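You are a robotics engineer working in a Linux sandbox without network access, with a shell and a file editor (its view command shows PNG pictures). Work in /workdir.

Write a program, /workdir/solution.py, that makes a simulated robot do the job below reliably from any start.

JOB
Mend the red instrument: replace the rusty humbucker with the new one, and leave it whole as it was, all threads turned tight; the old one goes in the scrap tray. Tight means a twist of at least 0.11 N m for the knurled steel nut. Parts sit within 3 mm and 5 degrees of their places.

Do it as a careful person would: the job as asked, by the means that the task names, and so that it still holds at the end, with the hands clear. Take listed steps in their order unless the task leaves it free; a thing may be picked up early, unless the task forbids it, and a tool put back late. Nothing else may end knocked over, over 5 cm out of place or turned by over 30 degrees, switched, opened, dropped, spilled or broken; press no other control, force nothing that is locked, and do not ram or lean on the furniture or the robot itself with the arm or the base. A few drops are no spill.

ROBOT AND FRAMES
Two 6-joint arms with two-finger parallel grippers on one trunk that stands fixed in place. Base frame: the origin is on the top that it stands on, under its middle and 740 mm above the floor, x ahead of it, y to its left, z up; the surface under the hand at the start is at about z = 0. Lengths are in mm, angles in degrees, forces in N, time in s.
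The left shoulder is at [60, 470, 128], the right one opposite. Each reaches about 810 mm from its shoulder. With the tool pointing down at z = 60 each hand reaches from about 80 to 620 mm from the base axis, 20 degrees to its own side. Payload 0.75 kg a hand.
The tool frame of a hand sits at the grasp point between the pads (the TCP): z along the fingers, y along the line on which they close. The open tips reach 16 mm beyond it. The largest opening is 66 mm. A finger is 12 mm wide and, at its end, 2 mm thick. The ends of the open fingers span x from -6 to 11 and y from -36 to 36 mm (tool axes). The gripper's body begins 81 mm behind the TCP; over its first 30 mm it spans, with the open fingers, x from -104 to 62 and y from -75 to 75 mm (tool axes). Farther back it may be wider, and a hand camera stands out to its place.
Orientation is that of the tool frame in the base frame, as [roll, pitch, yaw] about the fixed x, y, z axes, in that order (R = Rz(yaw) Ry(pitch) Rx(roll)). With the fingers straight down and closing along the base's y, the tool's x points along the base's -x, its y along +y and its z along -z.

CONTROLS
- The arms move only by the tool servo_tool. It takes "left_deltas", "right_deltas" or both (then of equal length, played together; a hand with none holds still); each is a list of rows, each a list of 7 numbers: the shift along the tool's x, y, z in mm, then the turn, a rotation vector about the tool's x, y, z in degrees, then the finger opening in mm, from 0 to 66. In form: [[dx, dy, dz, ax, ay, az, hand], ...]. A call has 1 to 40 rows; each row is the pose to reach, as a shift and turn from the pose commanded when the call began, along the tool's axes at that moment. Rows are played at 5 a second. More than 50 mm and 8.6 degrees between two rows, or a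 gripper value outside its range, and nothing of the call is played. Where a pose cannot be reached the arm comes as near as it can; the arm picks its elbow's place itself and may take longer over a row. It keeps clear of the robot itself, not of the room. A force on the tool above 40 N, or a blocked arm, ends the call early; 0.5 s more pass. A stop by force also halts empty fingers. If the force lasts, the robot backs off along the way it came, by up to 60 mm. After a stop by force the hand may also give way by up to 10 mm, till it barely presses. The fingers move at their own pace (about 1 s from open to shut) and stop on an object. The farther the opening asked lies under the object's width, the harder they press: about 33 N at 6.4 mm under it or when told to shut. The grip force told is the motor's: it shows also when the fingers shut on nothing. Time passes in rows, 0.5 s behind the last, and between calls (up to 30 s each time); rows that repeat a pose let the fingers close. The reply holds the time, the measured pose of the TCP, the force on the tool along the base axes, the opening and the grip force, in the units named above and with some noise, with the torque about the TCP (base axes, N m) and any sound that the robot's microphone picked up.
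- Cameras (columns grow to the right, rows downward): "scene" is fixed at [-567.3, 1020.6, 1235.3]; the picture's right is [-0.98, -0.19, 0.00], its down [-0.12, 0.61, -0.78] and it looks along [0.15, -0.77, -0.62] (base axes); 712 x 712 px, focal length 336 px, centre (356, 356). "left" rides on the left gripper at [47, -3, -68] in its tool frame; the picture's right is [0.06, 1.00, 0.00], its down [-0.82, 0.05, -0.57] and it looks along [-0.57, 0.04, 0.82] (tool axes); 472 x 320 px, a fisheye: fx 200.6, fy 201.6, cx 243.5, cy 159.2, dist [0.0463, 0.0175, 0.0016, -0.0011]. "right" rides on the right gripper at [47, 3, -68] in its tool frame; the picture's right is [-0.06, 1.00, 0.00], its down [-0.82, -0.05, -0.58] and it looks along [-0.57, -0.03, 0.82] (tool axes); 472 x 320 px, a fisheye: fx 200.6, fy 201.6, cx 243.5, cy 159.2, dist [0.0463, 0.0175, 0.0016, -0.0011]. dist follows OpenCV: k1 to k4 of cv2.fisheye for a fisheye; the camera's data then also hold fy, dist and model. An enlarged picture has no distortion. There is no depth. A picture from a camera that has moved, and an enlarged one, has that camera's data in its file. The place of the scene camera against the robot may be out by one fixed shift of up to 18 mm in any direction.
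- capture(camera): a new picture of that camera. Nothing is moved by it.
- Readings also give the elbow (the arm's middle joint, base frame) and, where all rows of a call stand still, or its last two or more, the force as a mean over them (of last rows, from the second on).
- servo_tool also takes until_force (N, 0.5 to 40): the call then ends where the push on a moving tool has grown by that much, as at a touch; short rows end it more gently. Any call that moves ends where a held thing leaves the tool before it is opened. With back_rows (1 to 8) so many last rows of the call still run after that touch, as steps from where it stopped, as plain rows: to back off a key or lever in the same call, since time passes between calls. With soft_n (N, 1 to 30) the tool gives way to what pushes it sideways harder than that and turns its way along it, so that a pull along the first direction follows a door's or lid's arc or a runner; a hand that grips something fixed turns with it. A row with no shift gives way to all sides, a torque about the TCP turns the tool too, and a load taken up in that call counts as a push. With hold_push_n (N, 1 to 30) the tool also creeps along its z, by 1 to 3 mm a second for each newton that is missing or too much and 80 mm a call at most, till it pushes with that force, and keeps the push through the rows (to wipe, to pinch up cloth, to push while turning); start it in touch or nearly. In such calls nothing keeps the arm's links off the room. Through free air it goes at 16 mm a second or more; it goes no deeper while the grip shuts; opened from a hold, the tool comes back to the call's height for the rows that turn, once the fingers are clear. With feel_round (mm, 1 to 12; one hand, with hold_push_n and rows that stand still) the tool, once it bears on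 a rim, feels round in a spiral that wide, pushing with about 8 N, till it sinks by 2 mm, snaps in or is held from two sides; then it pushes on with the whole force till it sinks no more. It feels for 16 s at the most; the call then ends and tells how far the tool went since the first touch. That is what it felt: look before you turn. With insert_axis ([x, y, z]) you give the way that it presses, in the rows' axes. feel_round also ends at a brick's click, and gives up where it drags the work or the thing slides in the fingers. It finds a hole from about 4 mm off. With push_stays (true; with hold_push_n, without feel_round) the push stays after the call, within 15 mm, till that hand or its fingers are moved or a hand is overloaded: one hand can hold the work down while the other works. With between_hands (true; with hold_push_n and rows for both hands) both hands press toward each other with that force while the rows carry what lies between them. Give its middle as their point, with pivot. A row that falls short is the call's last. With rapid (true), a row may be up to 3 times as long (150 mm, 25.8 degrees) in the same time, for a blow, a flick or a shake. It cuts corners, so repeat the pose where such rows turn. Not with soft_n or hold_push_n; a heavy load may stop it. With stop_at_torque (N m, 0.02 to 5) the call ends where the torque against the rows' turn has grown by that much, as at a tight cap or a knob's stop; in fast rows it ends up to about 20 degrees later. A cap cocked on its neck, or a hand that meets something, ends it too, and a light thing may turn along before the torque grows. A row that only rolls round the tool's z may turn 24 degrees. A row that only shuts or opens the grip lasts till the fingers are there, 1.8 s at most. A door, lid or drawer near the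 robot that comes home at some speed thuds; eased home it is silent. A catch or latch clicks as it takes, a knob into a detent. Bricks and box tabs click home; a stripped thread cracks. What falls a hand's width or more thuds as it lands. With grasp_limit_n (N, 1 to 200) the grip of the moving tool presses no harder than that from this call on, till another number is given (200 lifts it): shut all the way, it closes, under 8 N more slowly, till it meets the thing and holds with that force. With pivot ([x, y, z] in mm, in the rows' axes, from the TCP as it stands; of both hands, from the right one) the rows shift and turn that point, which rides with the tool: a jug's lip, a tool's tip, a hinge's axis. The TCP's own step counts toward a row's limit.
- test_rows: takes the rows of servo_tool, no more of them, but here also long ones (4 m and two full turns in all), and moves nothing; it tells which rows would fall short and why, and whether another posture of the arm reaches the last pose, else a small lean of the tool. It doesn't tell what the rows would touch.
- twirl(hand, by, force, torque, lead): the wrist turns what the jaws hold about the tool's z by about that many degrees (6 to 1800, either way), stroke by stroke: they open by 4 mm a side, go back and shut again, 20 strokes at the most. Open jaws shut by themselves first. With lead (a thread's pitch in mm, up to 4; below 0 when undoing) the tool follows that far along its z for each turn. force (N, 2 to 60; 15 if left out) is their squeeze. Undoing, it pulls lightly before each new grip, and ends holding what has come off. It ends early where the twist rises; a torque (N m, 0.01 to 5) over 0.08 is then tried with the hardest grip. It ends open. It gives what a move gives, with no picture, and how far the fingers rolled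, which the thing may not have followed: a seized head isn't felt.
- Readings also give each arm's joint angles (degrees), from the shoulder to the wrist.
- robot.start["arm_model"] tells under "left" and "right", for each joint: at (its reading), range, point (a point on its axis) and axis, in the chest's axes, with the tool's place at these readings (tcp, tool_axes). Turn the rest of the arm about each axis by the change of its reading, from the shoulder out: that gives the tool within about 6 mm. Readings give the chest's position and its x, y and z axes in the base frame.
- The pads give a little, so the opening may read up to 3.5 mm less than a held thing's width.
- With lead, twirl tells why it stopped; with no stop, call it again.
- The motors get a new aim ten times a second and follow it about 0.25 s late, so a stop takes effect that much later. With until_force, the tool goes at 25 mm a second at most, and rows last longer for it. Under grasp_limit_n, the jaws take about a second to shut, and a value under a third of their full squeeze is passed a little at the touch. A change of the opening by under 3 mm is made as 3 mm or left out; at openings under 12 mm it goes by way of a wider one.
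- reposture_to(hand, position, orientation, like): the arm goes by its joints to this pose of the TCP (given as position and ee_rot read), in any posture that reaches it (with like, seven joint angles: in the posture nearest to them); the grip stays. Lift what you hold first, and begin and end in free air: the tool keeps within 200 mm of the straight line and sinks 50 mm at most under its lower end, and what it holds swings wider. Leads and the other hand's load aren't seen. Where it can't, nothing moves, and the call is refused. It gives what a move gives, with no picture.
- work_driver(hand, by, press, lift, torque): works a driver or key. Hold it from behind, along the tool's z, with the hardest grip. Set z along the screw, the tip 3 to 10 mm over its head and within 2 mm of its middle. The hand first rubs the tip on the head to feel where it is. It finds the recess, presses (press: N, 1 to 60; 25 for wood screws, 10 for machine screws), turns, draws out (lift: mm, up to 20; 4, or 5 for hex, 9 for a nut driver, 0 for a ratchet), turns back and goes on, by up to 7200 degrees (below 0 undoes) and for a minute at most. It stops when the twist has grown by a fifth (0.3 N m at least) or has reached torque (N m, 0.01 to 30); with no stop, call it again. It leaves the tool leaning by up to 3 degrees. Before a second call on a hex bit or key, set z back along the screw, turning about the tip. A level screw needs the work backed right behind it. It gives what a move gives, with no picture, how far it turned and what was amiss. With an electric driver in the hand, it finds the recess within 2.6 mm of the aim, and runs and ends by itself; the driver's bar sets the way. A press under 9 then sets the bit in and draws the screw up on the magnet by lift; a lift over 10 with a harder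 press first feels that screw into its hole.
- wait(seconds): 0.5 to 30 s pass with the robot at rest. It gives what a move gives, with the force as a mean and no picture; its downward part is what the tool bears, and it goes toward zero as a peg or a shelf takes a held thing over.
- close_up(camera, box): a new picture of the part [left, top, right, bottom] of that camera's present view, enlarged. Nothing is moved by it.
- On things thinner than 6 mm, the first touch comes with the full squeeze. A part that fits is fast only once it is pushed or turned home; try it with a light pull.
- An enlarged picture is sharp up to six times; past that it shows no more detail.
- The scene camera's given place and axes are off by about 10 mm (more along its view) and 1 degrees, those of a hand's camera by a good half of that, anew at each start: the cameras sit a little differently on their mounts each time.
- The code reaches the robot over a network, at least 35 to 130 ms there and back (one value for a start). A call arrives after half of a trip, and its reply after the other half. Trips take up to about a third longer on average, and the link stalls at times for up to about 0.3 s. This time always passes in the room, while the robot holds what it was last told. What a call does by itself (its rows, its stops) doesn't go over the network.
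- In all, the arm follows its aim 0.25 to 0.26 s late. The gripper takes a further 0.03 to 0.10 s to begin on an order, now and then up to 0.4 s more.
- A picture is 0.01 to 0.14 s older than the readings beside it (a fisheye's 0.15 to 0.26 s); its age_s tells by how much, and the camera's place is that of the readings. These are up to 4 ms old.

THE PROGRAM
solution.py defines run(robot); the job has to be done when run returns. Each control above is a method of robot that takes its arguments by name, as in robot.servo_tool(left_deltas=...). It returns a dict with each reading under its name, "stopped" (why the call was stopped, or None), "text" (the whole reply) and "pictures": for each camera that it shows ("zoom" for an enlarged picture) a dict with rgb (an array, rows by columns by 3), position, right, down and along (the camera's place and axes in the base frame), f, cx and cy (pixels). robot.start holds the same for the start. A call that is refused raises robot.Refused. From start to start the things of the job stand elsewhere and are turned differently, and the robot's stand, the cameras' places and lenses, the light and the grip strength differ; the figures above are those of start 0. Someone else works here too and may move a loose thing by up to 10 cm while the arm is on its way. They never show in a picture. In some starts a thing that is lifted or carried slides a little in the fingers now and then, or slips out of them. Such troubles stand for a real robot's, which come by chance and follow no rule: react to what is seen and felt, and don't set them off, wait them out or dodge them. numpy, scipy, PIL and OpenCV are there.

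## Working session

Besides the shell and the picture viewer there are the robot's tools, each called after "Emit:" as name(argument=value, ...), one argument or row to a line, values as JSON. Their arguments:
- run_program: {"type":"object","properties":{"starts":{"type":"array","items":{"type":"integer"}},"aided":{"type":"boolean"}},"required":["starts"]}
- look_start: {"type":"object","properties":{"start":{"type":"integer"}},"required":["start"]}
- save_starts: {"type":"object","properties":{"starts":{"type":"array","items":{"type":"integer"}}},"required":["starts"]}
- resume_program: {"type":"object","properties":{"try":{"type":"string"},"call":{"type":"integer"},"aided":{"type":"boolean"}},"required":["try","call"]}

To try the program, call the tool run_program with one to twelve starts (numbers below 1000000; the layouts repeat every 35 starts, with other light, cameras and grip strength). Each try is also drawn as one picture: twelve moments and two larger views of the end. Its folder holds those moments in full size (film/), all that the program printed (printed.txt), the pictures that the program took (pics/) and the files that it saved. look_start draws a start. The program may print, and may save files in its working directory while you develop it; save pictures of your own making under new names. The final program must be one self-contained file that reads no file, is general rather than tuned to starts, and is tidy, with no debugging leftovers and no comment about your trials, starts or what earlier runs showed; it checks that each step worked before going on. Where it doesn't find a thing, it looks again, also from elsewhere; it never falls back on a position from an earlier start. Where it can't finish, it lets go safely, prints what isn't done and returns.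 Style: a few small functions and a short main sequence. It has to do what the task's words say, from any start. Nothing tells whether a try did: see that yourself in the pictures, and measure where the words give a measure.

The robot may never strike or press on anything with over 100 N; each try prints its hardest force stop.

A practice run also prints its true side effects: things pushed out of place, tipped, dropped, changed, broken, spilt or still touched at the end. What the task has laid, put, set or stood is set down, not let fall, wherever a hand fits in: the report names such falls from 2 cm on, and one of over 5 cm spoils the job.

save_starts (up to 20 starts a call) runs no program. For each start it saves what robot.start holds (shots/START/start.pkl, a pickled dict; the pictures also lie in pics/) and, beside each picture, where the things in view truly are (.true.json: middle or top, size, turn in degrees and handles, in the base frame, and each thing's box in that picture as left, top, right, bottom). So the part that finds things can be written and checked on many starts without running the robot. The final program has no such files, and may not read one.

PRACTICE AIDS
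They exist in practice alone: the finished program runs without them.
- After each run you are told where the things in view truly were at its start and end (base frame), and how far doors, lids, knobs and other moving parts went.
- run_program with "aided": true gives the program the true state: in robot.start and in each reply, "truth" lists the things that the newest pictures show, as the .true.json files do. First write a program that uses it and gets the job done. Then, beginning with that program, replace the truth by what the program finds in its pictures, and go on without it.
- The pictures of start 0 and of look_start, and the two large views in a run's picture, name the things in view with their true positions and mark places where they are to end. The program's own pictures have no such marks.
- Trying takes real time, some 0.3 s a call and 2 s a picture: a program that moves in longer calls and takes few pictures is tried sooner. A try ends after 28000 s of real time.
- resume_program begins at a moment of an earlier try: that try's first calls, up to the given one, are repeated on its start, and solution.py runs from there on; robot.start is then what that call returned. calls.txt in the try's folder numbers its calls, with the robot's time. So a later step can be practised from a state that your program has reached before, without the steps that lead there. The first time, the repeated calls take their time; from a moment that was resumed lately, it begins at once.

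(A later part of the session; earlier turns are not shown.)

```bash
cd /workdir && cat dev/e_job.py
```

```text
# ---------------------------------------------------------------- handling parts

TIGHT = 0.115                       # N m
FRICTION_TORQUE = 0.025             # what the turning wrist reads without a load


class Bench:
    """The two hands, the instrument's pose G, and the loose parts."""

    def __init__(self, robot):
        self.left, self.right = self.hands = [Hand(robot, side) for side in ("left", "right")]
        self.left.team = self.right.team = self.hands
        self.G, self.model = None, closed_model
        self.plate, self.rusty, self.new, self.tray = map(replace, (COVER, RUSTY, NEW, TRAY))
        self.nuts, self.knobs = [replace(NUT) for _ in POSTS], [replace(KNOB) for _ in POSTS[:2]]

    def fix(self, hand, views=None):
        return hand.fix(self.model, self.G, views)

    def hand_for(self, post):
        """The left hand, or the right one where the post is too far for it; the other is kept away."""
        far = norm(apply(self.G, (*POSTS[post], 0))[:2] - self.left.pivots[1, :2]) > 560
        hand, other = self.hands[::-1] if far else self.hands
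        rest(other)
        return hand

    def lying(self, but=None):
        """The parts that are known to lie somewhere."""
        parts = [self.plate, self.rusty, self.new, self.tray, *self.nuts, *self.knobs]
        return [part for part in parts if part.pose is not None and part not in (but, self.left.part, self.right.part)]

    def obstacles(self, but=None):
        return [part.outline() for part in self.lying(but)] + [apply(self.G, top) for top in (BODY, *FITTINGS)]

    def floor(self):
        """A map of the height at which things come to rest."""
        return covered([apply(self.G, BODY)]) * BODY_TOP

    def search(self, hand, part):
        """Find a part from above, beginning where it was seen last."""
        last = [] if part.pose is None else [part.pose]
        near = apply(part.pose, part.middle)[:2] if last else np.array([260, -260])
        others = [other for other in self.lying(part) if other not in (self.plate, self.tray)]
        floor, best = self.floor(), (part.share, None)
        allowed = ramp(norm(GRID - near, axis=-1), 400, 100) if last else floor == 0
        allowed = allowed * ~covered([*(other.outline() for other in others), *(apply(self.G, top) for top in FITTINGS)])

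        def merit(seen, share):
            if any(other.model is part.model and norm(offset(other.pose, seen)[:3]) < 9 for other in others):
                return 0
            return share - 0.05 * (seen[2, 2] < 0.97) - 0.1 * sum(norm(lead - seen[:3, 3]) < 9 for lead in part.leads)

        for lookout in lookouts(hand, near):
            hand.travel(lookout, None if hand.part else 66)
            views = hand.look_around()
            self.fix(hand, views)
            for M in last + [*likely_places(top_view(views, floor + 0.8 * np.ptp(part.hull[:, 2])), part, allowed, 8)]:
                found = hand.match(part, [*postures(part, M, at(floor, apply(M, part.middle)))], 8, 10 if last else 3)
                best = max(best, *((merit(seen, share), seen) for seen, share in found), key=lambda way: way[0])
                if best[0] > 0.8:
                    break
            if best[0] > 0.74:
                break
        if best[1] is None:
            raise Failed(f"the {part.name} is nowhere to be seen")
        part.pose, part.leads = best[1], (*part.leads, best[1][:3, 3])

    def free_spot(self, hand, room, *grasps):
        """A pose on the bare mat, with so much room round it, where the hand can use these grasps."""
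        wish = apply(self.G, (-120, 190, 0) if hand is self.left else (-140, -330, 0))[:2]
        for lookout in lookouts(hand, wish):
            hand.travel(lookout)
            views = hand.look_around()
            self.fix(hand, views)
            rgb, taken = top_view(views, 0), covered(self.obstacles())
            hue, distance = rgb / (rgb.sum(-1, keepdims=True) + 1), norm(GRID - wish, axis=-1)
            mat = np.median(hue[rgb.any(-1) & ~taken & (distance < 150)], axis=0)
            bare = (norm(cv2.blur(hue, (3, 3)) - mat, axis=-1) < 0.05) & ~taken
            free = cv2.distanceTransform(bare.astype(np.uint8), cv2.DIST_L2, 5) * CELL > room
            free &= (GRID[..., 0] > 170) & (distance < 200)
            while free.any():
                spot = shift(*GRID[free][distance[free].argmin()]) @ spin(z=heading(self.G))
                if all(hand.can_reach(spot @ grasp) for grasp in grasps):
                    return spot
                free &= norm(GRID - spot[:2, 3], axis=-1) > 25
        raise Failed("there is no free spot on the mat")

    def choose_grasp(self, hand, part):
        """The plainest grasp of a loose part that is in reach and has room for the fingers."""
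        points = apply(part.pose, part.hull)
        ways = grasps(part, max(points[:, 2].min(), at(self.floor(), points.mean(0))))
        obstacles = self.obstacles(part)
        for need in (4.0, 1.0, -2.0):
            for _, lying, goal in ways:
                for opening in (part.width + 12, part.width + 9):
                    if clearance(apply(goal, hand_shape(opening)), obstacles) > need and hand.can_reach(goal):
                        part.pose = lying
                        return inv(lying) @ goal, opening
        raise Failed(f"the {part.name} lies out of the {hand.side} hand's reach")

    def approach(self, hand, part, grasp, opening):
        """Bring the open fingers round a part, looking again on the way."""
        for back, doubt in ((60, 9), (part.top - grasp[2, 3] + TIP + 8, 3)):
            hand.travel(part.pose @ grasp @ shift(z=-back), opening)
            if part.pose[2, 3] + part.top > BODY_TOP:
                self.fix(hand)
            seen = hand.see(part, part.pose, doubt)
            if seen is None:
                raise Lost(f"the {part.name} is not where it was")
            part.pose = seen
        hand.reach(part.pose @ grasp, (1.0, 1.5))

    def take(self, hand, part, grasp, opening):
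        self.approach(hand, part, grasp, opening)
        if abs(hand.grip(0) - part.width) > 2.5:
            raise Lost(f"the fingers missed the {part.name}")
        held = inv(hand.pose) @ part.pose
        if part is not self.plate:                  # the fingers centre it and turn its flanks to their faces
            middle = apply(held, part.middle)
            held = nudge(np.r_[0, -middle[1], 0, swing(held[:3, 1], (0, 1, 0))], middle) @ held
        hand.part, hand.held = part, held
        hand.move(shift(z=30) @ hand.pose, pace=3)
        if part is not self.plate:
            hand.see_held()

    def unscrew(self, hand, nut):
        """Turn a nut off its post, stroke by stroke, and lift it clear."""
        for height in (100, 72):
            hand.travel(nut.seat @ shift(z=height - 54) @ nut.grasp, 28)
            if not self.fix(hand):
                raise Failed("the instrument is not where it was")
        hand.reach(nut.seat @ shift(z=2) @ nut.grasp, (1, 2))
        home = hand.joints[5]
        for stroke in range(12):
            hand.part = None
            regrip(hand, nut.seat[:2, 3], PLATE_TOP + 2 + min(0.9 * stroke, 4.6), -165)
            hand.roll(165, rise=0.9)
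            hand.part, hand.held = nut, inv(nut.grasp)
            if stroke > 5 and hand.feel(shift(z=9) @ hand.pose, 12):
                hand.feel(shift(z=22) @ hand.pose, 12)
                hand.roll(home)
                return hand.see_held()
        hand.part = None
        raise Failed("the nut does not come off its thread")

    def pick_up(self, hand, part):
        """Take a part by its plain grasp; where it lies badly for that, first move it to a free spot."""
        if part is self.plate:
            return self.take(hand, part, part.grasp, part.width + 14)
        if part in self.nuts and norm(offset(part.seat, part.pose)[:3] * (1, 1, 0.3)) < 3.5:
            return self.unscrew(hand, part)
        for _ in range(4):
            grasp, opening = self.choose_grasp(hand, part)
            if norm(offset(grasp, part.grasp) * (1, 1, 0.4, 1, 1, 1)) < 1.5:
                return self.take(hand, part, grasp, opening)
            lean = lean_of(grasp)
            aslant = spin(*unit(lean) * max(0, norm(lean) - 40))
            spot = self.free_spot(hand, part.width + 16, aslant @ grasp, part.grasp)
            self.take(hand, part, grasp, opening)
            self.set_down(hand, spot @ aslant)
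        raise Failed(f"the {part.name} cannot be taken squarely")

    def release(self, hand):
        """Open the fingers and draw them back."""
        if hand.part:
            hand.part.pose = hand.pose @ hand.held
        hand.part = None
        hand.grip(min(max(hand.opening, hand.gap + 11), 66))
        if raised(hand.pose)[2, 3] > hand.pose[2, 3] + 15:
            hand.move(hand.pose @ shift(z=-40), pace=10)

    def set_down(self, hand, spot):
        part, goal = hand.part, spot @ inv(hand.held)
        hand.travel(shift(z=30) @ goal)
        if hand.feel(shift(z=-20) @ goal, 6):
            raise Failed(f"the {part.name} found nothing to rest on")
        self.release(hand)
        seen = hand.see(part, part.pose, 4)
        if seen is None:
            raise Lost(f"the {part.name} is not where it was set down")
        part.pose = seen

    def handle(self, hand, part, deliver):
        """Take a part and deliver it; whenever it gets away, find it and begin again."""
        for attempt in range(8):
            try:
                if attempt and hand.part is not part:
                    self.release(hand)
                    self.search(hand, part)
                if hand.part is not part:
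                    self.pick_up(hand, part)
                elif attempt:
                    hand.rise()
                return deliver()
            except (Lost, Blocked) as trouble:
                print("Trying again:", trouble)
        raise Failed(f"the {part.name} got away again and again")

    def insert(self, hand, seat, entry, watcher=None, point=(0, 0, 0)):
        """Lower the held part onto its seat; where it catches on a rim, feel round or aim again."""
        def observe():
            if not watcher:
                self.fix(hand)
            hand.see_held(watcher)

        def seated():
            miss = offset(seat @ shift(*point), hand.pose @ hand.held @ shift(*point))
            return norm(miss[:2]) < 3 and miss[2] < hand.part.slack

        def goal(height):
            return shift(z=height) @ seat @ inv(hand.held)

        hand.travel(goal(entry + 20))
        observe()
        for attempt in range(6):
            for within in ((1.5, 2), (0.7, 2)):
                hand.reach(goal(entry), within, apply(hand.held, point))
                observe()
            hand.feel(goal(-1), 8)
            upright = (hand.aim[:3, :3].T @ (0, 0, -1)).tolist()
            if not seated() and (attempt or hand.part.width > 30):
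                hand.press(5, feel_round=3, insert_axis=upright)
            if seated():
                hand.press(5, insert_axis=upright)
                hand.see_held(watcher)
                if seated():
                    return
            hand.move(shift(z=entry + 4 - offset(seat, hand.pose @ hand.held)[2]) @ hand.pose, pace=4)
            hand.see_held(watcher)
        raise Failed(f"the {hand.part.name} does not go into its place")

    def check_seated(self, hand, part):
        for doubt in (2, 4):
            seen = hand.see(part, part.seat, doubt)
            miss = np.inf if seen is None else abs(offset(part.seat, seen)[:3]) / (3, 3, part.slack)
            if np.max(miss) < 1:
                part.pose = seen
                return
            hand.move(shift(z=25) @ hand.pose)
            self.fix(hand)
        raise Lost(f"the {part.name} does not sit in its place")

    def lay_out(self, G):
        """Note where the instrument stands, with each of its parts in place."""
        self.G = G
        seats = [np.eye(4), PICKUP_SEAT, *[shift(*post, PLATE_TOP) for post in POSTS],
                 *[shift(*post, KNOB_SEAT) for post in POSTS[:2]]]
        for part, seat in zip([self.plate, self.rusty, *self.nuts, *self.knobs], seats):
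            part.pose = part.seat = G @ seat
        self.new.seat = self.rusty.seat


def rest(hand):
    goal = down((300, 260 if hand.side == "left" else -280, 220))
    if norm(offset(hand.pose, goal)) > 30:
        hand.travel(goal)


def regrip(hand, axis, height, angle):
    """Turn the open fingers back to this wrist angle and shut them on the nut."""
    hand.grip(28)
    hand.roll(angle)
    goal = down((*axis, height + TIP), heading(hand.pose))
    miss = offset(hand.pose, goal)
    if norm(miss[:2]) > 1.3 or abs(miss[2]) > 1.5:
        hand.reach(goal, (1, 1.3))
    if abs(hand.grip(0) - NUT.width) > 2.5:
        raise Lost("the nut is not on its post")


def screw_down(hand, axis):
    """Turn a nut down its thread, in small steps once it resists; returns the twist that it took."""
    twists, taken = [0.0], 0.0
    for stroke in range(12):
        regrip(hand, axis, PLATE_TOP + max(6.5 - 0.9 * stroke, 2.5), 165)
        if stroke < 5:
            hand.roll(-165, rise=-0.9)
        while hand.joints[5] > -160:
            before, step = hand.pose, 4 if max(twists[-4:]) > 0.06 else 12
            hand.roll(hand.joints[5] - step, rise=-step / 360)
            twists.append(hand.readings["wrist_torque"][2] - FRICTION_TORQUE)
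            taken = max(taken, np.mean(twists[-2:]))
            slips = abs((inv(before) @ hand.pose)[0, 3]) > 0.5 or len(twists) > 3 and twists[-1] < twists[-2] - 0.09
            if taken > 1.6 * TIGHT or taken > TIGHT and slips:
                return taken
    return taken


# ---------------------------------------------------------------- the steps of the job

def find_instrument(bench):
    hand = bench.left
    for arm in bench.hands:
        rest(arm)
        for lean in (0, 20, -15):
            arm.move(arm.pose @ spin(y=-lean))
            if arm.calibrate():
                break
        else:
            raise Failed(f"the {arm.side} camera does not show the fingers")
    for lookout in lookouts(hand, (360, 60)):
        hand.travel(lookout)
        views = hand.look_around()
        for M in likely_places(top_view(views, PLATE_TOP), COVER, 1, 2):
            if hand.fix(closed_model, M, views):
                break
        else:
            continue
        # The wrist's reading may be degrees out, so take the instrument's heading from a move along it.
        ends = []
        for place in ((-90, 170, 170), (-90, 40, 150)):
            hand.travel(M @ down(place))
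            if hand.fix(closed_model, M):
                ends.append((hand.read[:3, 3], hand.pose[:3, 3]))
        if len(ends) == 2:
            (read, seen), (read_to, seen_to) = ends
            turn = np.degrees(np.angle(complex(*(read_to - read)[:2]) / complex(*(seen_to - seen)[:2])))
            correction = nudge(np.r_[(read_to - seen_to)[:2], 0, 0, 0, turn], seen_to)
            hand.error = offset(hand.read, correction @ hand.pose)
            return bench.lay_out(correction @ M)
    raise Failed("the red instrument is nowhere to be seen")


def find_supplies(bench):
    rest(bench.left)
    bench.search(bench.right, bench.tray)
    bench.search(bench.right, bench.new)


def take_off(bench, parts, post):
    """Take a knob or a nut off its post and set it on the mat."""
    hand, part = bench.hand_for(post), parts[post]
    spot = bench.free_spot(hand, 38, part.grasp)
    bench.handle(hand, part, lambda: bench.set_down(hand, spot))


def hold_plate_aside(bench):
    hand = bench.left
    hand.travel(bench.G @ shift(-40, 210, 64) @ inv(hand.held))


def lift_plate(bench):
    def aside():
        bench.model = open_model
        hold_plate_aside(bench)
    rest(bench.right)
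    bench.handle(bench.left, bench.plate, aside)


def scrap_rusty(bench):
    hand, tray = bench.right, bench.tray

    def into_tray():
        for _ in range(4):
            turn = min(tray.turns, key=lambda turn: abs(wrap(heading(tray.pose) + turn + 90)))
            spot = tray.pose @ spin(z=turn) @ shift(0, -12, 4)
            hand.travel(raised(spot @ inv(hand.held)))
            seen = hand.see(tray, tray.pose, 9)
            if seen is None:
                bench.search(hand, tray)
            elif norm(offset(tray.pose, seen)[:2]) < 20:
                spot, tray.pose = seen @ inv(tray.pose) @ spot, seen
                return bench.set_down(hand, spot)
            else:
                tray.pose = seen
        raise Failed("the scrap tray does not stay put")
    bench.handle(hand, bench.rusty, into_tray)


def fit_new(bench):
    hand = bench.right

    def into_cavity():
        bench.insert(hand, bench.new.seat, 20)
        bench.release(hand)
        bench.fix(hand)
        bench.check_seated(hand, bench.new)
    bench.handle(hand, bench.new, into_cavity)


def refit_plate(bench):
    hand, watcher = bench.left, bench.right
    for place in ((-126, -117, 170), (-110, -140, 190), (-140, -100, 160)):
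        watcher.travel(bench.G @ down(place, 60), 66)
        watcher.anchor()
        if bench.fix(watcher):
            break
    else:
        raise Failed("the instrument is not where it was")

    def onto_posts():
        bench.insert(hand, bench.G, 28, watcher, (*POSTS[1], PLATE_TOP))
        bench.release(hand)
        bench.check_seated(watcher, bench.plate)
    bench.handle(hand, bench.plate, onto_posts)
    bench.model = closed_model


def do_up_nut(bench, k):
    hand, nut = bench.hand_for(k), bench.nuts[k]

    def onto_thread():
        bench.insert(hand, shift(z=5) @ nut.seat, 20 if k < 2 else 9)
        axis, home, hand.part = (hand.pose @ hand.held)[:2, 3], hand.joints[5], None
        nut.pose = nut.seat
        twist = screw_down(hand, axis)
        hand.anchor()
        bench.release(hand)
        hand.roll(home)
        bench.fix(hand)
        if twist < TIGHT:
            raise Lost(f"the nut took a twist of only {twist:.2f} N m")
        bench.check_seated(hand, nut)
    bench.handle(hand, nut, onto_thread)


def push_knob_on(bench, k):
    hand, knob = bench.hand_for(k), bench.knobs[k]
    knob.seat = shift(*bench.nuts[k].pose[:2, 3], KNOB_SEAT) @ spin(z=heading(bench.G))

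    def onto_shaft():
        bench.insert(hand, shift(z=0.5) @ knob.seat, 15)
        bench.release(hand)
        bench.fix(hand)
        bench.check_seated(hand, knob)
        top = shift(*knob.pose[:2, 3], KNOB_SEAT + knob.top) @ down((2.5, 0, TIP), heading(bench.G))
        for force in (23, 28, 30):
            hand.move(shift(z=12) @ top, 6)
            hand.reach(shift(z=4) @ top, (1, 2))
            hand.feel(shift(z=-3) @ top, 6)
            snapped = "heard" in hand.press(force, 2)["text"]
            hand.move(shift(z=25) @ top, pace=10)
            if snapped:
                hand.grip(30)
                bench.fix(hand)
                return bench.check_seated(hand, knob)
        raise Failed("the knob does not snap home")
    bench.handle(hand, knob, onto_shaft)


def clear_hands(bench):
    for hand in bench.hands:
        rest(hand)


def pull_knob(bench, post):
    take_off(bench, bench.knobs, post)


def undo_nut(bench, post):
    take_off(bench, bench.nuts, post)


def steps():
    return [("find", find_instrument), ("supplies", find_supplies),
            *[(f"pull{k}", pull_knob, k) for k in range(2)],
            *[(f"undo{k}", undo_nut, k) for k in range(3)],
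            ("lift", lift_plate), ("scrap", scrap_rusty), ("new", fit_new), ("refit", refit_plate),
            *[(f"nut{k}", do_up_nut, k) for k in range(3)],
            *[(f"knob{k}", push_knob_on, k) for k in range(2)],
            ("clear", clear_hands)]
```

```bash
cd /workdir && cat dev/z_debug.py build.sh res.py sm.sh pr.sh ed.py
```

```text
# ---------------------------------------------------------------- DEV ONLY
import pickle, base64, types, copy
np.set_printoptions(precision=2, suppress=True, linewidth=200)
LOG, MOVES = [], []
_fit, _move, _look = fit, Arm.move, Hand.picture
def fit(views, model, M, pivot, sigma, reach, **k):
    out = _fit(views, model, M, pivot, sigma, reach, **k)
    d = out[0] @ inv(M); pv = np.asarray(pivot, float)
    print(f'   fit {getattr(model, "__name__", "?")} #{[getattr(v, "id", -1) for v in views]} share {out[1]:.2f} d', apply(d, pv) - pv, rotvec(d))
    for v in views:
        if hasattr(v, 'id') and v.id < len(LOG):
            LOG[v.id]['fits'].append(dict(name=getattr(model, '__name__', '?'), M0=M, M=out[0], share=out[1], camera=v.camera, pivot=pv, sigma=sigma, reach=reach, hidden=np.packbits(v.hidden),
                                          edges=[apply(out[0], e[0]) for e in model(apply(inv(out[0]), v.camera[:3, 3]), v)]))
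    return out
def move(self, goal, *a, **k):
    import sys
    out = _move(self, goal, *a, **k); m = offset(self.pose, goal)
    print(f'  {self.side[0]} {sys._getframe(1).f_code.co_name} {goal[:3, 3].round(1)} miss {m[:3].round(1)} {m[3:].round(1)} gap {self.gap} c{CALLS[0]}', TEXT[0])
    return out
TEXT = ['']
def look(self, *a, **k):
    v = _look(self, *a, **k); v.id = len(LOG)
    LOG.append(dict(side=self.side, pic=v.lens, camera=v.camera, read=self.read, pose=self.pose, eye=self.eye, gap=self.gap, fits=[], tag=TAG[0], truth=LAST[0].get('truth'), joints=self.joints, call=CALLS[0]))
    return v
_rows = Arm.play
def rows(self, *a, **k):
    import sys
    who = sys._getframe(1).f_code.co_name
    out = _rows(self, *a, **k); TEXT[0] = extra(out)[:150]
    MOVES.append(dict(side=self.side, aim=self.aim, read=self.read, q=self.solve(self.read), qa=self.solve(self.aim), F=out[self.side + '_ft_force'], T=out[self.side + '_wrist_torque'], by=who, tag=TAG[0], text=extra(out)))
    if who not in ('move', 'tune'):
        print(f'  {self.side[0]} {who} at {self.pose[:3, 3].round(1)} j6 {self.joints[5]} F {out[self.side + "_ft_force"]} Tz {out[self.side + "_wrist_torque"][2]} gap {self.gap} c{CALLS[0]}', TEXT[0])
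    return out
Arm.move, Hand.picture, Arm.play = move, look, rows
def traced(owner, name, show=lambda a, out: ''):
    f = getattr(owner, name) if owner else globals()[name]
    def g(*a, **k):
        out = f(*a, **k); print(f' > {name}', show(a, out)); return out
    setattr(owner, name, g) if owner else globals().__setitem__(name, g)
def brief(M): return None if M is None else np.r_[M[:3, 3], heading(M), norm(swing(M[:3, 2], (0, 0, 1)))].round(1)
traced(Arm, 'tune', lambda a, o: f'{a[0].side} sag {a[0].sag} friction {a[0].friction}')
traced(Hand, 'fix', lambda a, o: f'{o} {a[0].error}')
traced(Bench, 'search', lambda a, o: f'{a[2].name} {brief(a[2].pose)}')
traced(Bench, 'free_spot', lambda a, o: brief(o))
traced(Bench, 'choose_grasp', lambda a, o: f'{brief(a[2].pose)} {offset(a[2].grasp, o[0])} {o[1]}')
traced(Bench, 'check_seated', lambda a, o: f'{a[2].name} {offset(a[2].seat, a[2].pose)}')
traced(Hand, 'see_held', lambda a, o: f'{o} {offset(inv(a[0].part.grasp), a[0].held)}')
traced(None, 'screw_down', lambda a, o: f'{o:.3f}')
TAG, CALLS, LAST, CHECK = [''], [0], [{}], {}
def tag(t): TAG[0] = t; print('==', t, 'call', CALLS[0])
def extra(reply):
    return ' | '.join(l for l in reply['text'].split('\n') if not l.startswith(("stops so far", 'left_', 'right_', 'chest', 'time_s', 'left joints', 'right joints')))
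def truth(name, near=None):
    T = LAST[0].get('truth') or []; T = T['things'] if isinstance(T, dict) else T
    T = [t for t in T if t['name'] == name and 'centre' in t]
    if near is not None: T = sorted(T, key=lambda t: norm(np.array(t['centre'][:2]) - near[:2]))[:1]
    return [(t['centre'], t['yaw'], t['tilt'], t['foot_top_z']) for t in T]
class Spy:
    def __init__(s, robot): s.__dict__['r'] = robot
    def __getattr__(s, n):
        f = getattr(s.r, n)
        if n in ('start', 'Refused'): return f
        def g(**k):
            CALLS[0] += 1
            LAST[0] = f(**k)
            return LAST[0]
        return g
class P(pickle.Pickler):
    def persistent_id(s, o):
        if isinstance(o, Spy): return 'robot'
        if isinstance(o, np.ndarray) and o.ndim == 3 and o.shape[2] == 3 and o.shape[0] > 100: return ('im',) + o.shape
        if isinstance(o, type) and globals().get(o.__name__) is o: return ('g', o.__name__)
        if isinstance(o, types.FunctionType) and globals().get(o.__name__) is o: return ('g', o.__name__)
def freeze(o):
    import io; b = io.BytesIO(); P(b).dump(o); return b.getvalue()
def thaw(b, robot):
    import io
    class U(pickle.Unpickler):
        def persistent_load(s, p):
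            return robot if p == 'robot' else globals()[p[1]] if p[0] == 'g' else np.zeros(p[1:], np.uint8)
    return U(io.BytesIO(b)).load()
RESUME, STOP = None, ()
def run(robot):
    robot = Spy(robot)
    try:
        if RESUME:
            name, CALLS[0], blob = RESUME
            job = thaw(base64.b64decode(blob), robot)
            todo = steps()[[s[0] for s in steps()].index(name):]
        else:
            job, todo = Bench(robot), steps()
        for name, step, *args in todo:
            tag(name)
            CHECK[name] = (CALLS[0], freeze(job))
            if name in STOP: break
            step(job, *args)
        print('FINISHED')
    except Failed as e:
        import traceback; print('FAILED', TAG[0], e, '||', extra(LAST[0])[:300], [f.name for f in traceback.extract_tb(e.__traceback__)])
    except Exception:
        import traceback; print('FAILED CRASH', TAG[0], traceback.format_exc())
    finally:
        for l in LOG:
            l['pic'] = dict(l['pic']); l['pic']['rgb'] = cv2.imencode('.png', l['pic']['rgb'])[1]
        pickle.dump(LOG, open('log.pkl', 'wb'))
        pickle.dump(MOVES, open('moves.pkl', 'wb'))
        pickle.dump(CHECK, open('check.pkl', 'wb'))
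        print('. ' * 5 + '\n' * 3000)
#!/bin/bash
# build.sh [STOP step]
cd /workdir; cat dev/a_geo.py dev/b_hand.py dev/c_model.py dev/d_find.py dev/e_job.py dev/z_debug.py > solution.py
[ -n "$1" ] && echo "STOP = ('$1',)" >> solution.py
python3 -c "exec(open('solution.py').read())"
"""res.py RUN STEP : append resume state to solution.py, print the call number"""
import sys,pickle,base64
C=pickle.load(open(f'/workdir/runs/{sys.argv[1]}/check.pkl','rb'))
if len(sys.argv)<3: print({k:v[0] for k,v in C.items()}); sys.exit()
n,b=C[sys.argv[2]]
open('/workdir/solution.py','a').write(f'\nRESUME = {(sys.argv[2],n,base64.b64encode(b).decode())!r}\n')
print('resume',sys.argv[1],'call',n)
#!/bin/bash
# sm.sh RUNPREFIX : one line per start + troubles
for d in /workdir/runs/$1_start*; do echo "$(basename $d): $(grep -E 'FAILED|FINISHED' $d/printed.txt | head -1 | cut -c1-260) [$(grep '^==' $d/printed.txt | tail -1)] $(grep '> screw_down' $d/printed.txt | awk '{printf "%s ",$3}') $(grep -c 'heard: snap' $d/printed.txt) snaps $(grep -o 'heard: [a-z ]*' $d/printed.txt | grep -v snap | tr '\n' ' ')"; awk '/^== /{t=$2} /^Trying|fix False|see_held False/{print "   ",t,$0}' $d/printed.txt | cut -c1-100 | sed 's/False.*/False/' | uniq -c; grep -A25 'CRASH' $d/printed.txt | grep -v '^$' | tail -7; done
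#!/bin/bash
# pr.sh RUN [sed-range] [width]
grep -v '^$' /workdir/runs/$1/printed.txt | grep -v limber | sed -n "${2:-1,\$}p" | cut -c1-${3:-200}
def sub(p,*pairs):
    p='/workdir/dev/'+p+'.py';s=open(p).read()
    for a,b in pairs:
        if isinstance(a,tuple):
            i=s.index(a[0]);j=s.index(a[1],i);s=s[:i]+b+s[j:]
        else:
            assert a in s,a
            s=s.replace(a,b)
    open(p,'w').write(s)
```

```bash
cd /workdir && ./sm.sh 046; grep -n '^==' runs/046_start31/printed.txt; grep -n 'stopped\|force' runs/046_start31/printed.txt | cut -c1-220 | head -40
```

```text
046_start1: FAILED nut2 the nut lies out of the left hand's reach || left hand would fall short: row 2, 3 (row 2: the arm would meet the robot's body; short by 25.0 mm and 0.0 degrees; no clear posture reaches the last pose from here) ['run', 'do_up_nut', 'handle', 'pick_ [== nut2 call 888] 0.185 0.205  0 snaps heard: pop heard: pop 
      1     supplies  > fix False
      1     nut2 Trying again: the nut is not where it was
      1     nut2  > fix False
      1     nut2 Trying again: the nut is not where it was
      1     nut2  > fix False
046_start18: FAILED supplies the new humbucker is nowhere to be seen || 7.25 times; it has an f, cx and cy of its own ['run', 'find_supplies', 'g', 'search'] [== supplies call 41]  0 snaps 
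      2     supplies  > fix False
046_start27: FINISHED [== clear call 1089] 0.180 0.190 0.130  2 snaps heard: pop heard: pop 
      1     new Trying again: the right hand fell short of its goal
      1     nut1 Trying again: the nut is not where it was
046_start31: FINISHED [== clear call 1284] 0.120 0.200 0.165  2 snaps heard: pop heard: pop 
      2     refit Trying again: the left hand met something on its way
      1     nut1 Trying again: the left hand met something on its way
046_start6: FINISHED [== clear call 1088] 0.205 0.185 0.195  2 snaps heard: pop heard: pop 
046_start8: FINISHED [== clear call 1149] 0.205 0.190 0.225  2 snaps heard: pop heard: pop 
      1     lift Trying again: the scratch plate slipped out of the fingers
      2     lift  > fix False
1:== find call 0
29:== supplies call 41
58:== pull0 call 70
91:== pull1 call 111
124:== undo0 call 152
189:== undo1 call 217
255:== undo2 call 291
323:== lift call 370
359:== scrap call 416
390:== new call 454
436:== refit call 493
492:== nut0 call 549
630:== nut1 call 690
964:== nut2 call 1001
1128:== knob0 call 1173
1187:== knob1 call 1233
1242:== clear call 1284
86:  l feel [244.  126.   -0.8] miss [  0.7  -2.4 -21.1] [-0.6 -0.3  0.1] gap 20.1 c106 stopped in row 10 (left hand): the force on the tool changed by as much as was asked; the commanded pose now lies on the row's line,
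87:  l feel [244.  126.   -0.8] miss [  0.7  -2.3 -21. ] [-0.5 -0.3  0.1] gap 20.1 c108 stopped in row 3 (left hand): the force on the tool changed by as much as was asked; the commanded pose now lies on the row's line, 
119:  l feel [228.3  82.   -0.6] miss [ -0.6  -1.9 -20.7] [-0.3 -0.2 -0.1] gap 19.8 c147 stopped in row 11 (left hand): the force on the tool changed by as much as was asked; the commanded pose now lies on the row's line
120:  l feel [228.3  82.   -0.6] miss [ -0.7  -1.8 -20.6] [-0.3 -0.1 -0.2] gap 19.8 c149 stopped in row 4 (left hand): the force on the tool changed by as much as was asked; the commanded pose now lies on the row's line,
184:  l feel [194.7 121.9  -2.3] miss [ -0.5   1.8 -19.2] [ 0.1 -0.  -0. ] gap 15.8 c212 stopped in row 12 (left hand): the force on the tool changed by as much as was asked; the commanded pose now lies on the row's line
185:  l feel [194.7 121.9  -2.3] miss [ -0.1   1.2 -19.1] [-0.1 -0.1  0.2] gap 15.8 c214 stopped in row 3 (left hand): the force on the tool changed by as much as was asked; the commanded pose now lies on the row's line,
250:  l feel [293.3 114.   -2. ] miss [  1.2  -0.3 -19.3] [-0.1 -0.3  0.2] gap 15.8 c286 stopped in row 11 (left hand): the force on the tool changed by as much as was asked; the commanded pose now lies on the row's line
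251:  l feel [293.3 114.   -2. ] miss [  1.    0.1 -18.9] [-0.  -0.2  0.1] gap 15.8 c288 stopped in row 3 (left hand): the force on the tool changed by as much as was asked; the commanded pose now lies on the row's line,
318:  r feel [ 200.8 -378.2   -0.3] miss [  3.7   0.4 -16.7] [ 0.7 -0.6 -0.3] gap 15.8 c365 stopped in row 11 (right hand): the force on the tool changed by as much as was asked; the commanded pose now lies on the row's 
319:  r feel [ 200.8 -378.2   -0.3] miss [  4.4   0.1 -15.2] [ 1.1 -0.9 -0.3] gap 15.8 c367 stopped in row 3 (right hand): the force on the tool changed by as much as was asked; the commanded pose now lies on the row's l
385:  r feel [ 279.8 -433.4   13. ] miss [  0.3  -0.5 -21.8] [ 0.1 -0.6 -0. ] gap 37.6 c449 stopped in row 10 (right hand): the force on the tool changed by as much as was asked; the commanded pose now lies on the row's 
386:  r feel [ 279.8 -433.4   13. ] miss [ -0.2  -0.8 -21.7] [ 0.  -0.4  0.1] gap 37.3 c451 stopped in row 3 (right hand): the force on the tool changed by as much as was asked; the commanded pose now lies on the row's l
452:  l feel [431.3 -52.6  97.4] miss [ 1.8  1.3 -0.2] [-0.1 -0.5  1.1] gap 11.2 c517 stopped in row 2 (left hand): the force on the tool changed by as much as was asked; the commanded pose now lies on the row's line, as
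463:  l feel [431.2 -52.7  97.6] miss [0.1 2.8 0.8] [-0.3 -0.3  1.4] gap 11.2 c526 stopped in row 2 (left hand): the force on the tool changed by as much as was asked; the commanded pose now lies on the row's line, as fa
533:  l feel [274.4  13.6  74.2] miss [-0.2 -0.5 -0.4] [ 0.1 -0.   0.1] gap 15.8 c595 stopped in row 8 (left hand): the force on the tool changed by as much as was asked; the commanded pose now lies on the row's line, as
666:  l feel [267.8 -36.6  74.3] miss [-0.6 -0.8 -3.3] [-0.1  0.1 -0.1] gap 15.8 c723 stopped in row 8 (left hand): the force on the tool changed by as much as was asked; the commanded pose now lies on the row's line, as
667:  l feel [267.8 -36.6  74.3] miss [-0.5 -0.9 -3.8] [ 0.1  0.2 -0.2] gap 15.8 c725 stopped in row 3 (left hand): the force on the tool changed by as much as was asked; the commanded pose now lies on the row's line, as
682:  l feel [267.7 -36.7  74.3] miss [  0.6  -2.5 -16.7] [-0.4 -0.3 -0.2] gap 15.8 c738 stopped in row 4 (left hand): the force on the tool changed by as much as was asked; the commanded pose now lies on the row's line,
683:  l feel [267.7 -36.7  74.3] miss [  0.6  -2.6 -16.5] [-0.5 -0.3 -0.1] gap 15.8 c740 stopped in row 2 (left hand): the force on the tool changed by as much as was asked; the commanded pose now lies on the row's line,
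684:  l press at [269.4 -37.3  74. ] j6 64.4 F [0.8, -1.7, 2.2] Tz 0.01 gap 15.8 c742 the left tool went since the first touch: [2.2, -3.0, -16.6] | stopped in row 5 (left hand): it sank and bears again, or is held from 
847:  l feel [268.4 -36.6  74.6] miss [-0.7 -0.9 -3.8] [ 0.3  0.2 -0. ] gap 16.2 c886 stopped in row 8 (left hand): the force on the tool changed by as much as was asked; the commanded pose now lies on the row's line, as
848:  l feel [268.4 -36.6  74.6] miss [-0.7  0.3 -2.3] [ 0.4  0.3 -0.1] gap 16.2 c888 stopped in row 3 (left hand): the force on the tool changed by as much as was asked; the commanded pose now lies on the row's line, as
1004:  r feel [266.  -84.5  75.5] miss [-0.5 -0.5 -4. ] [-0.1 -0.1  0.3] gap 16.2 c1054 stopped in row 5 (right hand): the force on the tool changed by as much as was asked; the commanded pose now lies on the row's line,
1164:  l feel [276.3  13.   79.8] miss [  0.3  -0.2 -10.6] [ 0.3 -0.3 -0.2] gap 19.8 c1210 stopped in row 5 (left hand): the force on the tool changed by as much as was asked; the commanded pose now lies on the row's lin
1178:  l feel [278.8  12.4  92.7] miss [-0.8  0.4 -3.4] [0.1 0.2 0. ] gap 5.9 c1224 stopped in row 4 (left hand): the force on the tool changed by as much as was asked; the commanded pose now lies on the row's line, as f
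1179:  l feel [278.8  12.4  92.7] miss [-0.8  0.4 -3.4] [0.2 0.3 0. ] gap 5.9 c1226 stopped in row 3 (left hand): the force on the tool changed by as much as was asked; the commanded pose now lies on the row's line, as f
1233:  l feel [271.6 -37.5  92.7] miss [-0.1  1.  -3.2] [ 0.1  0.1 -0.1] gap 6.3 c1275 stopped in row 3 (left hand): the force on the tool changed by as much as was asked; the commanded pose now lies on the row's line, a
1234:  l feel [271.6 -37.5  92.7] miss [-0.3  1.2 -4.9] [ 0.3  0.2 -0.1] gap 5.9 c1277 stopped in row 3 (left hand): the force on the tool changed by as much as was asked; the commanded pose now lies on the row's line, a
```

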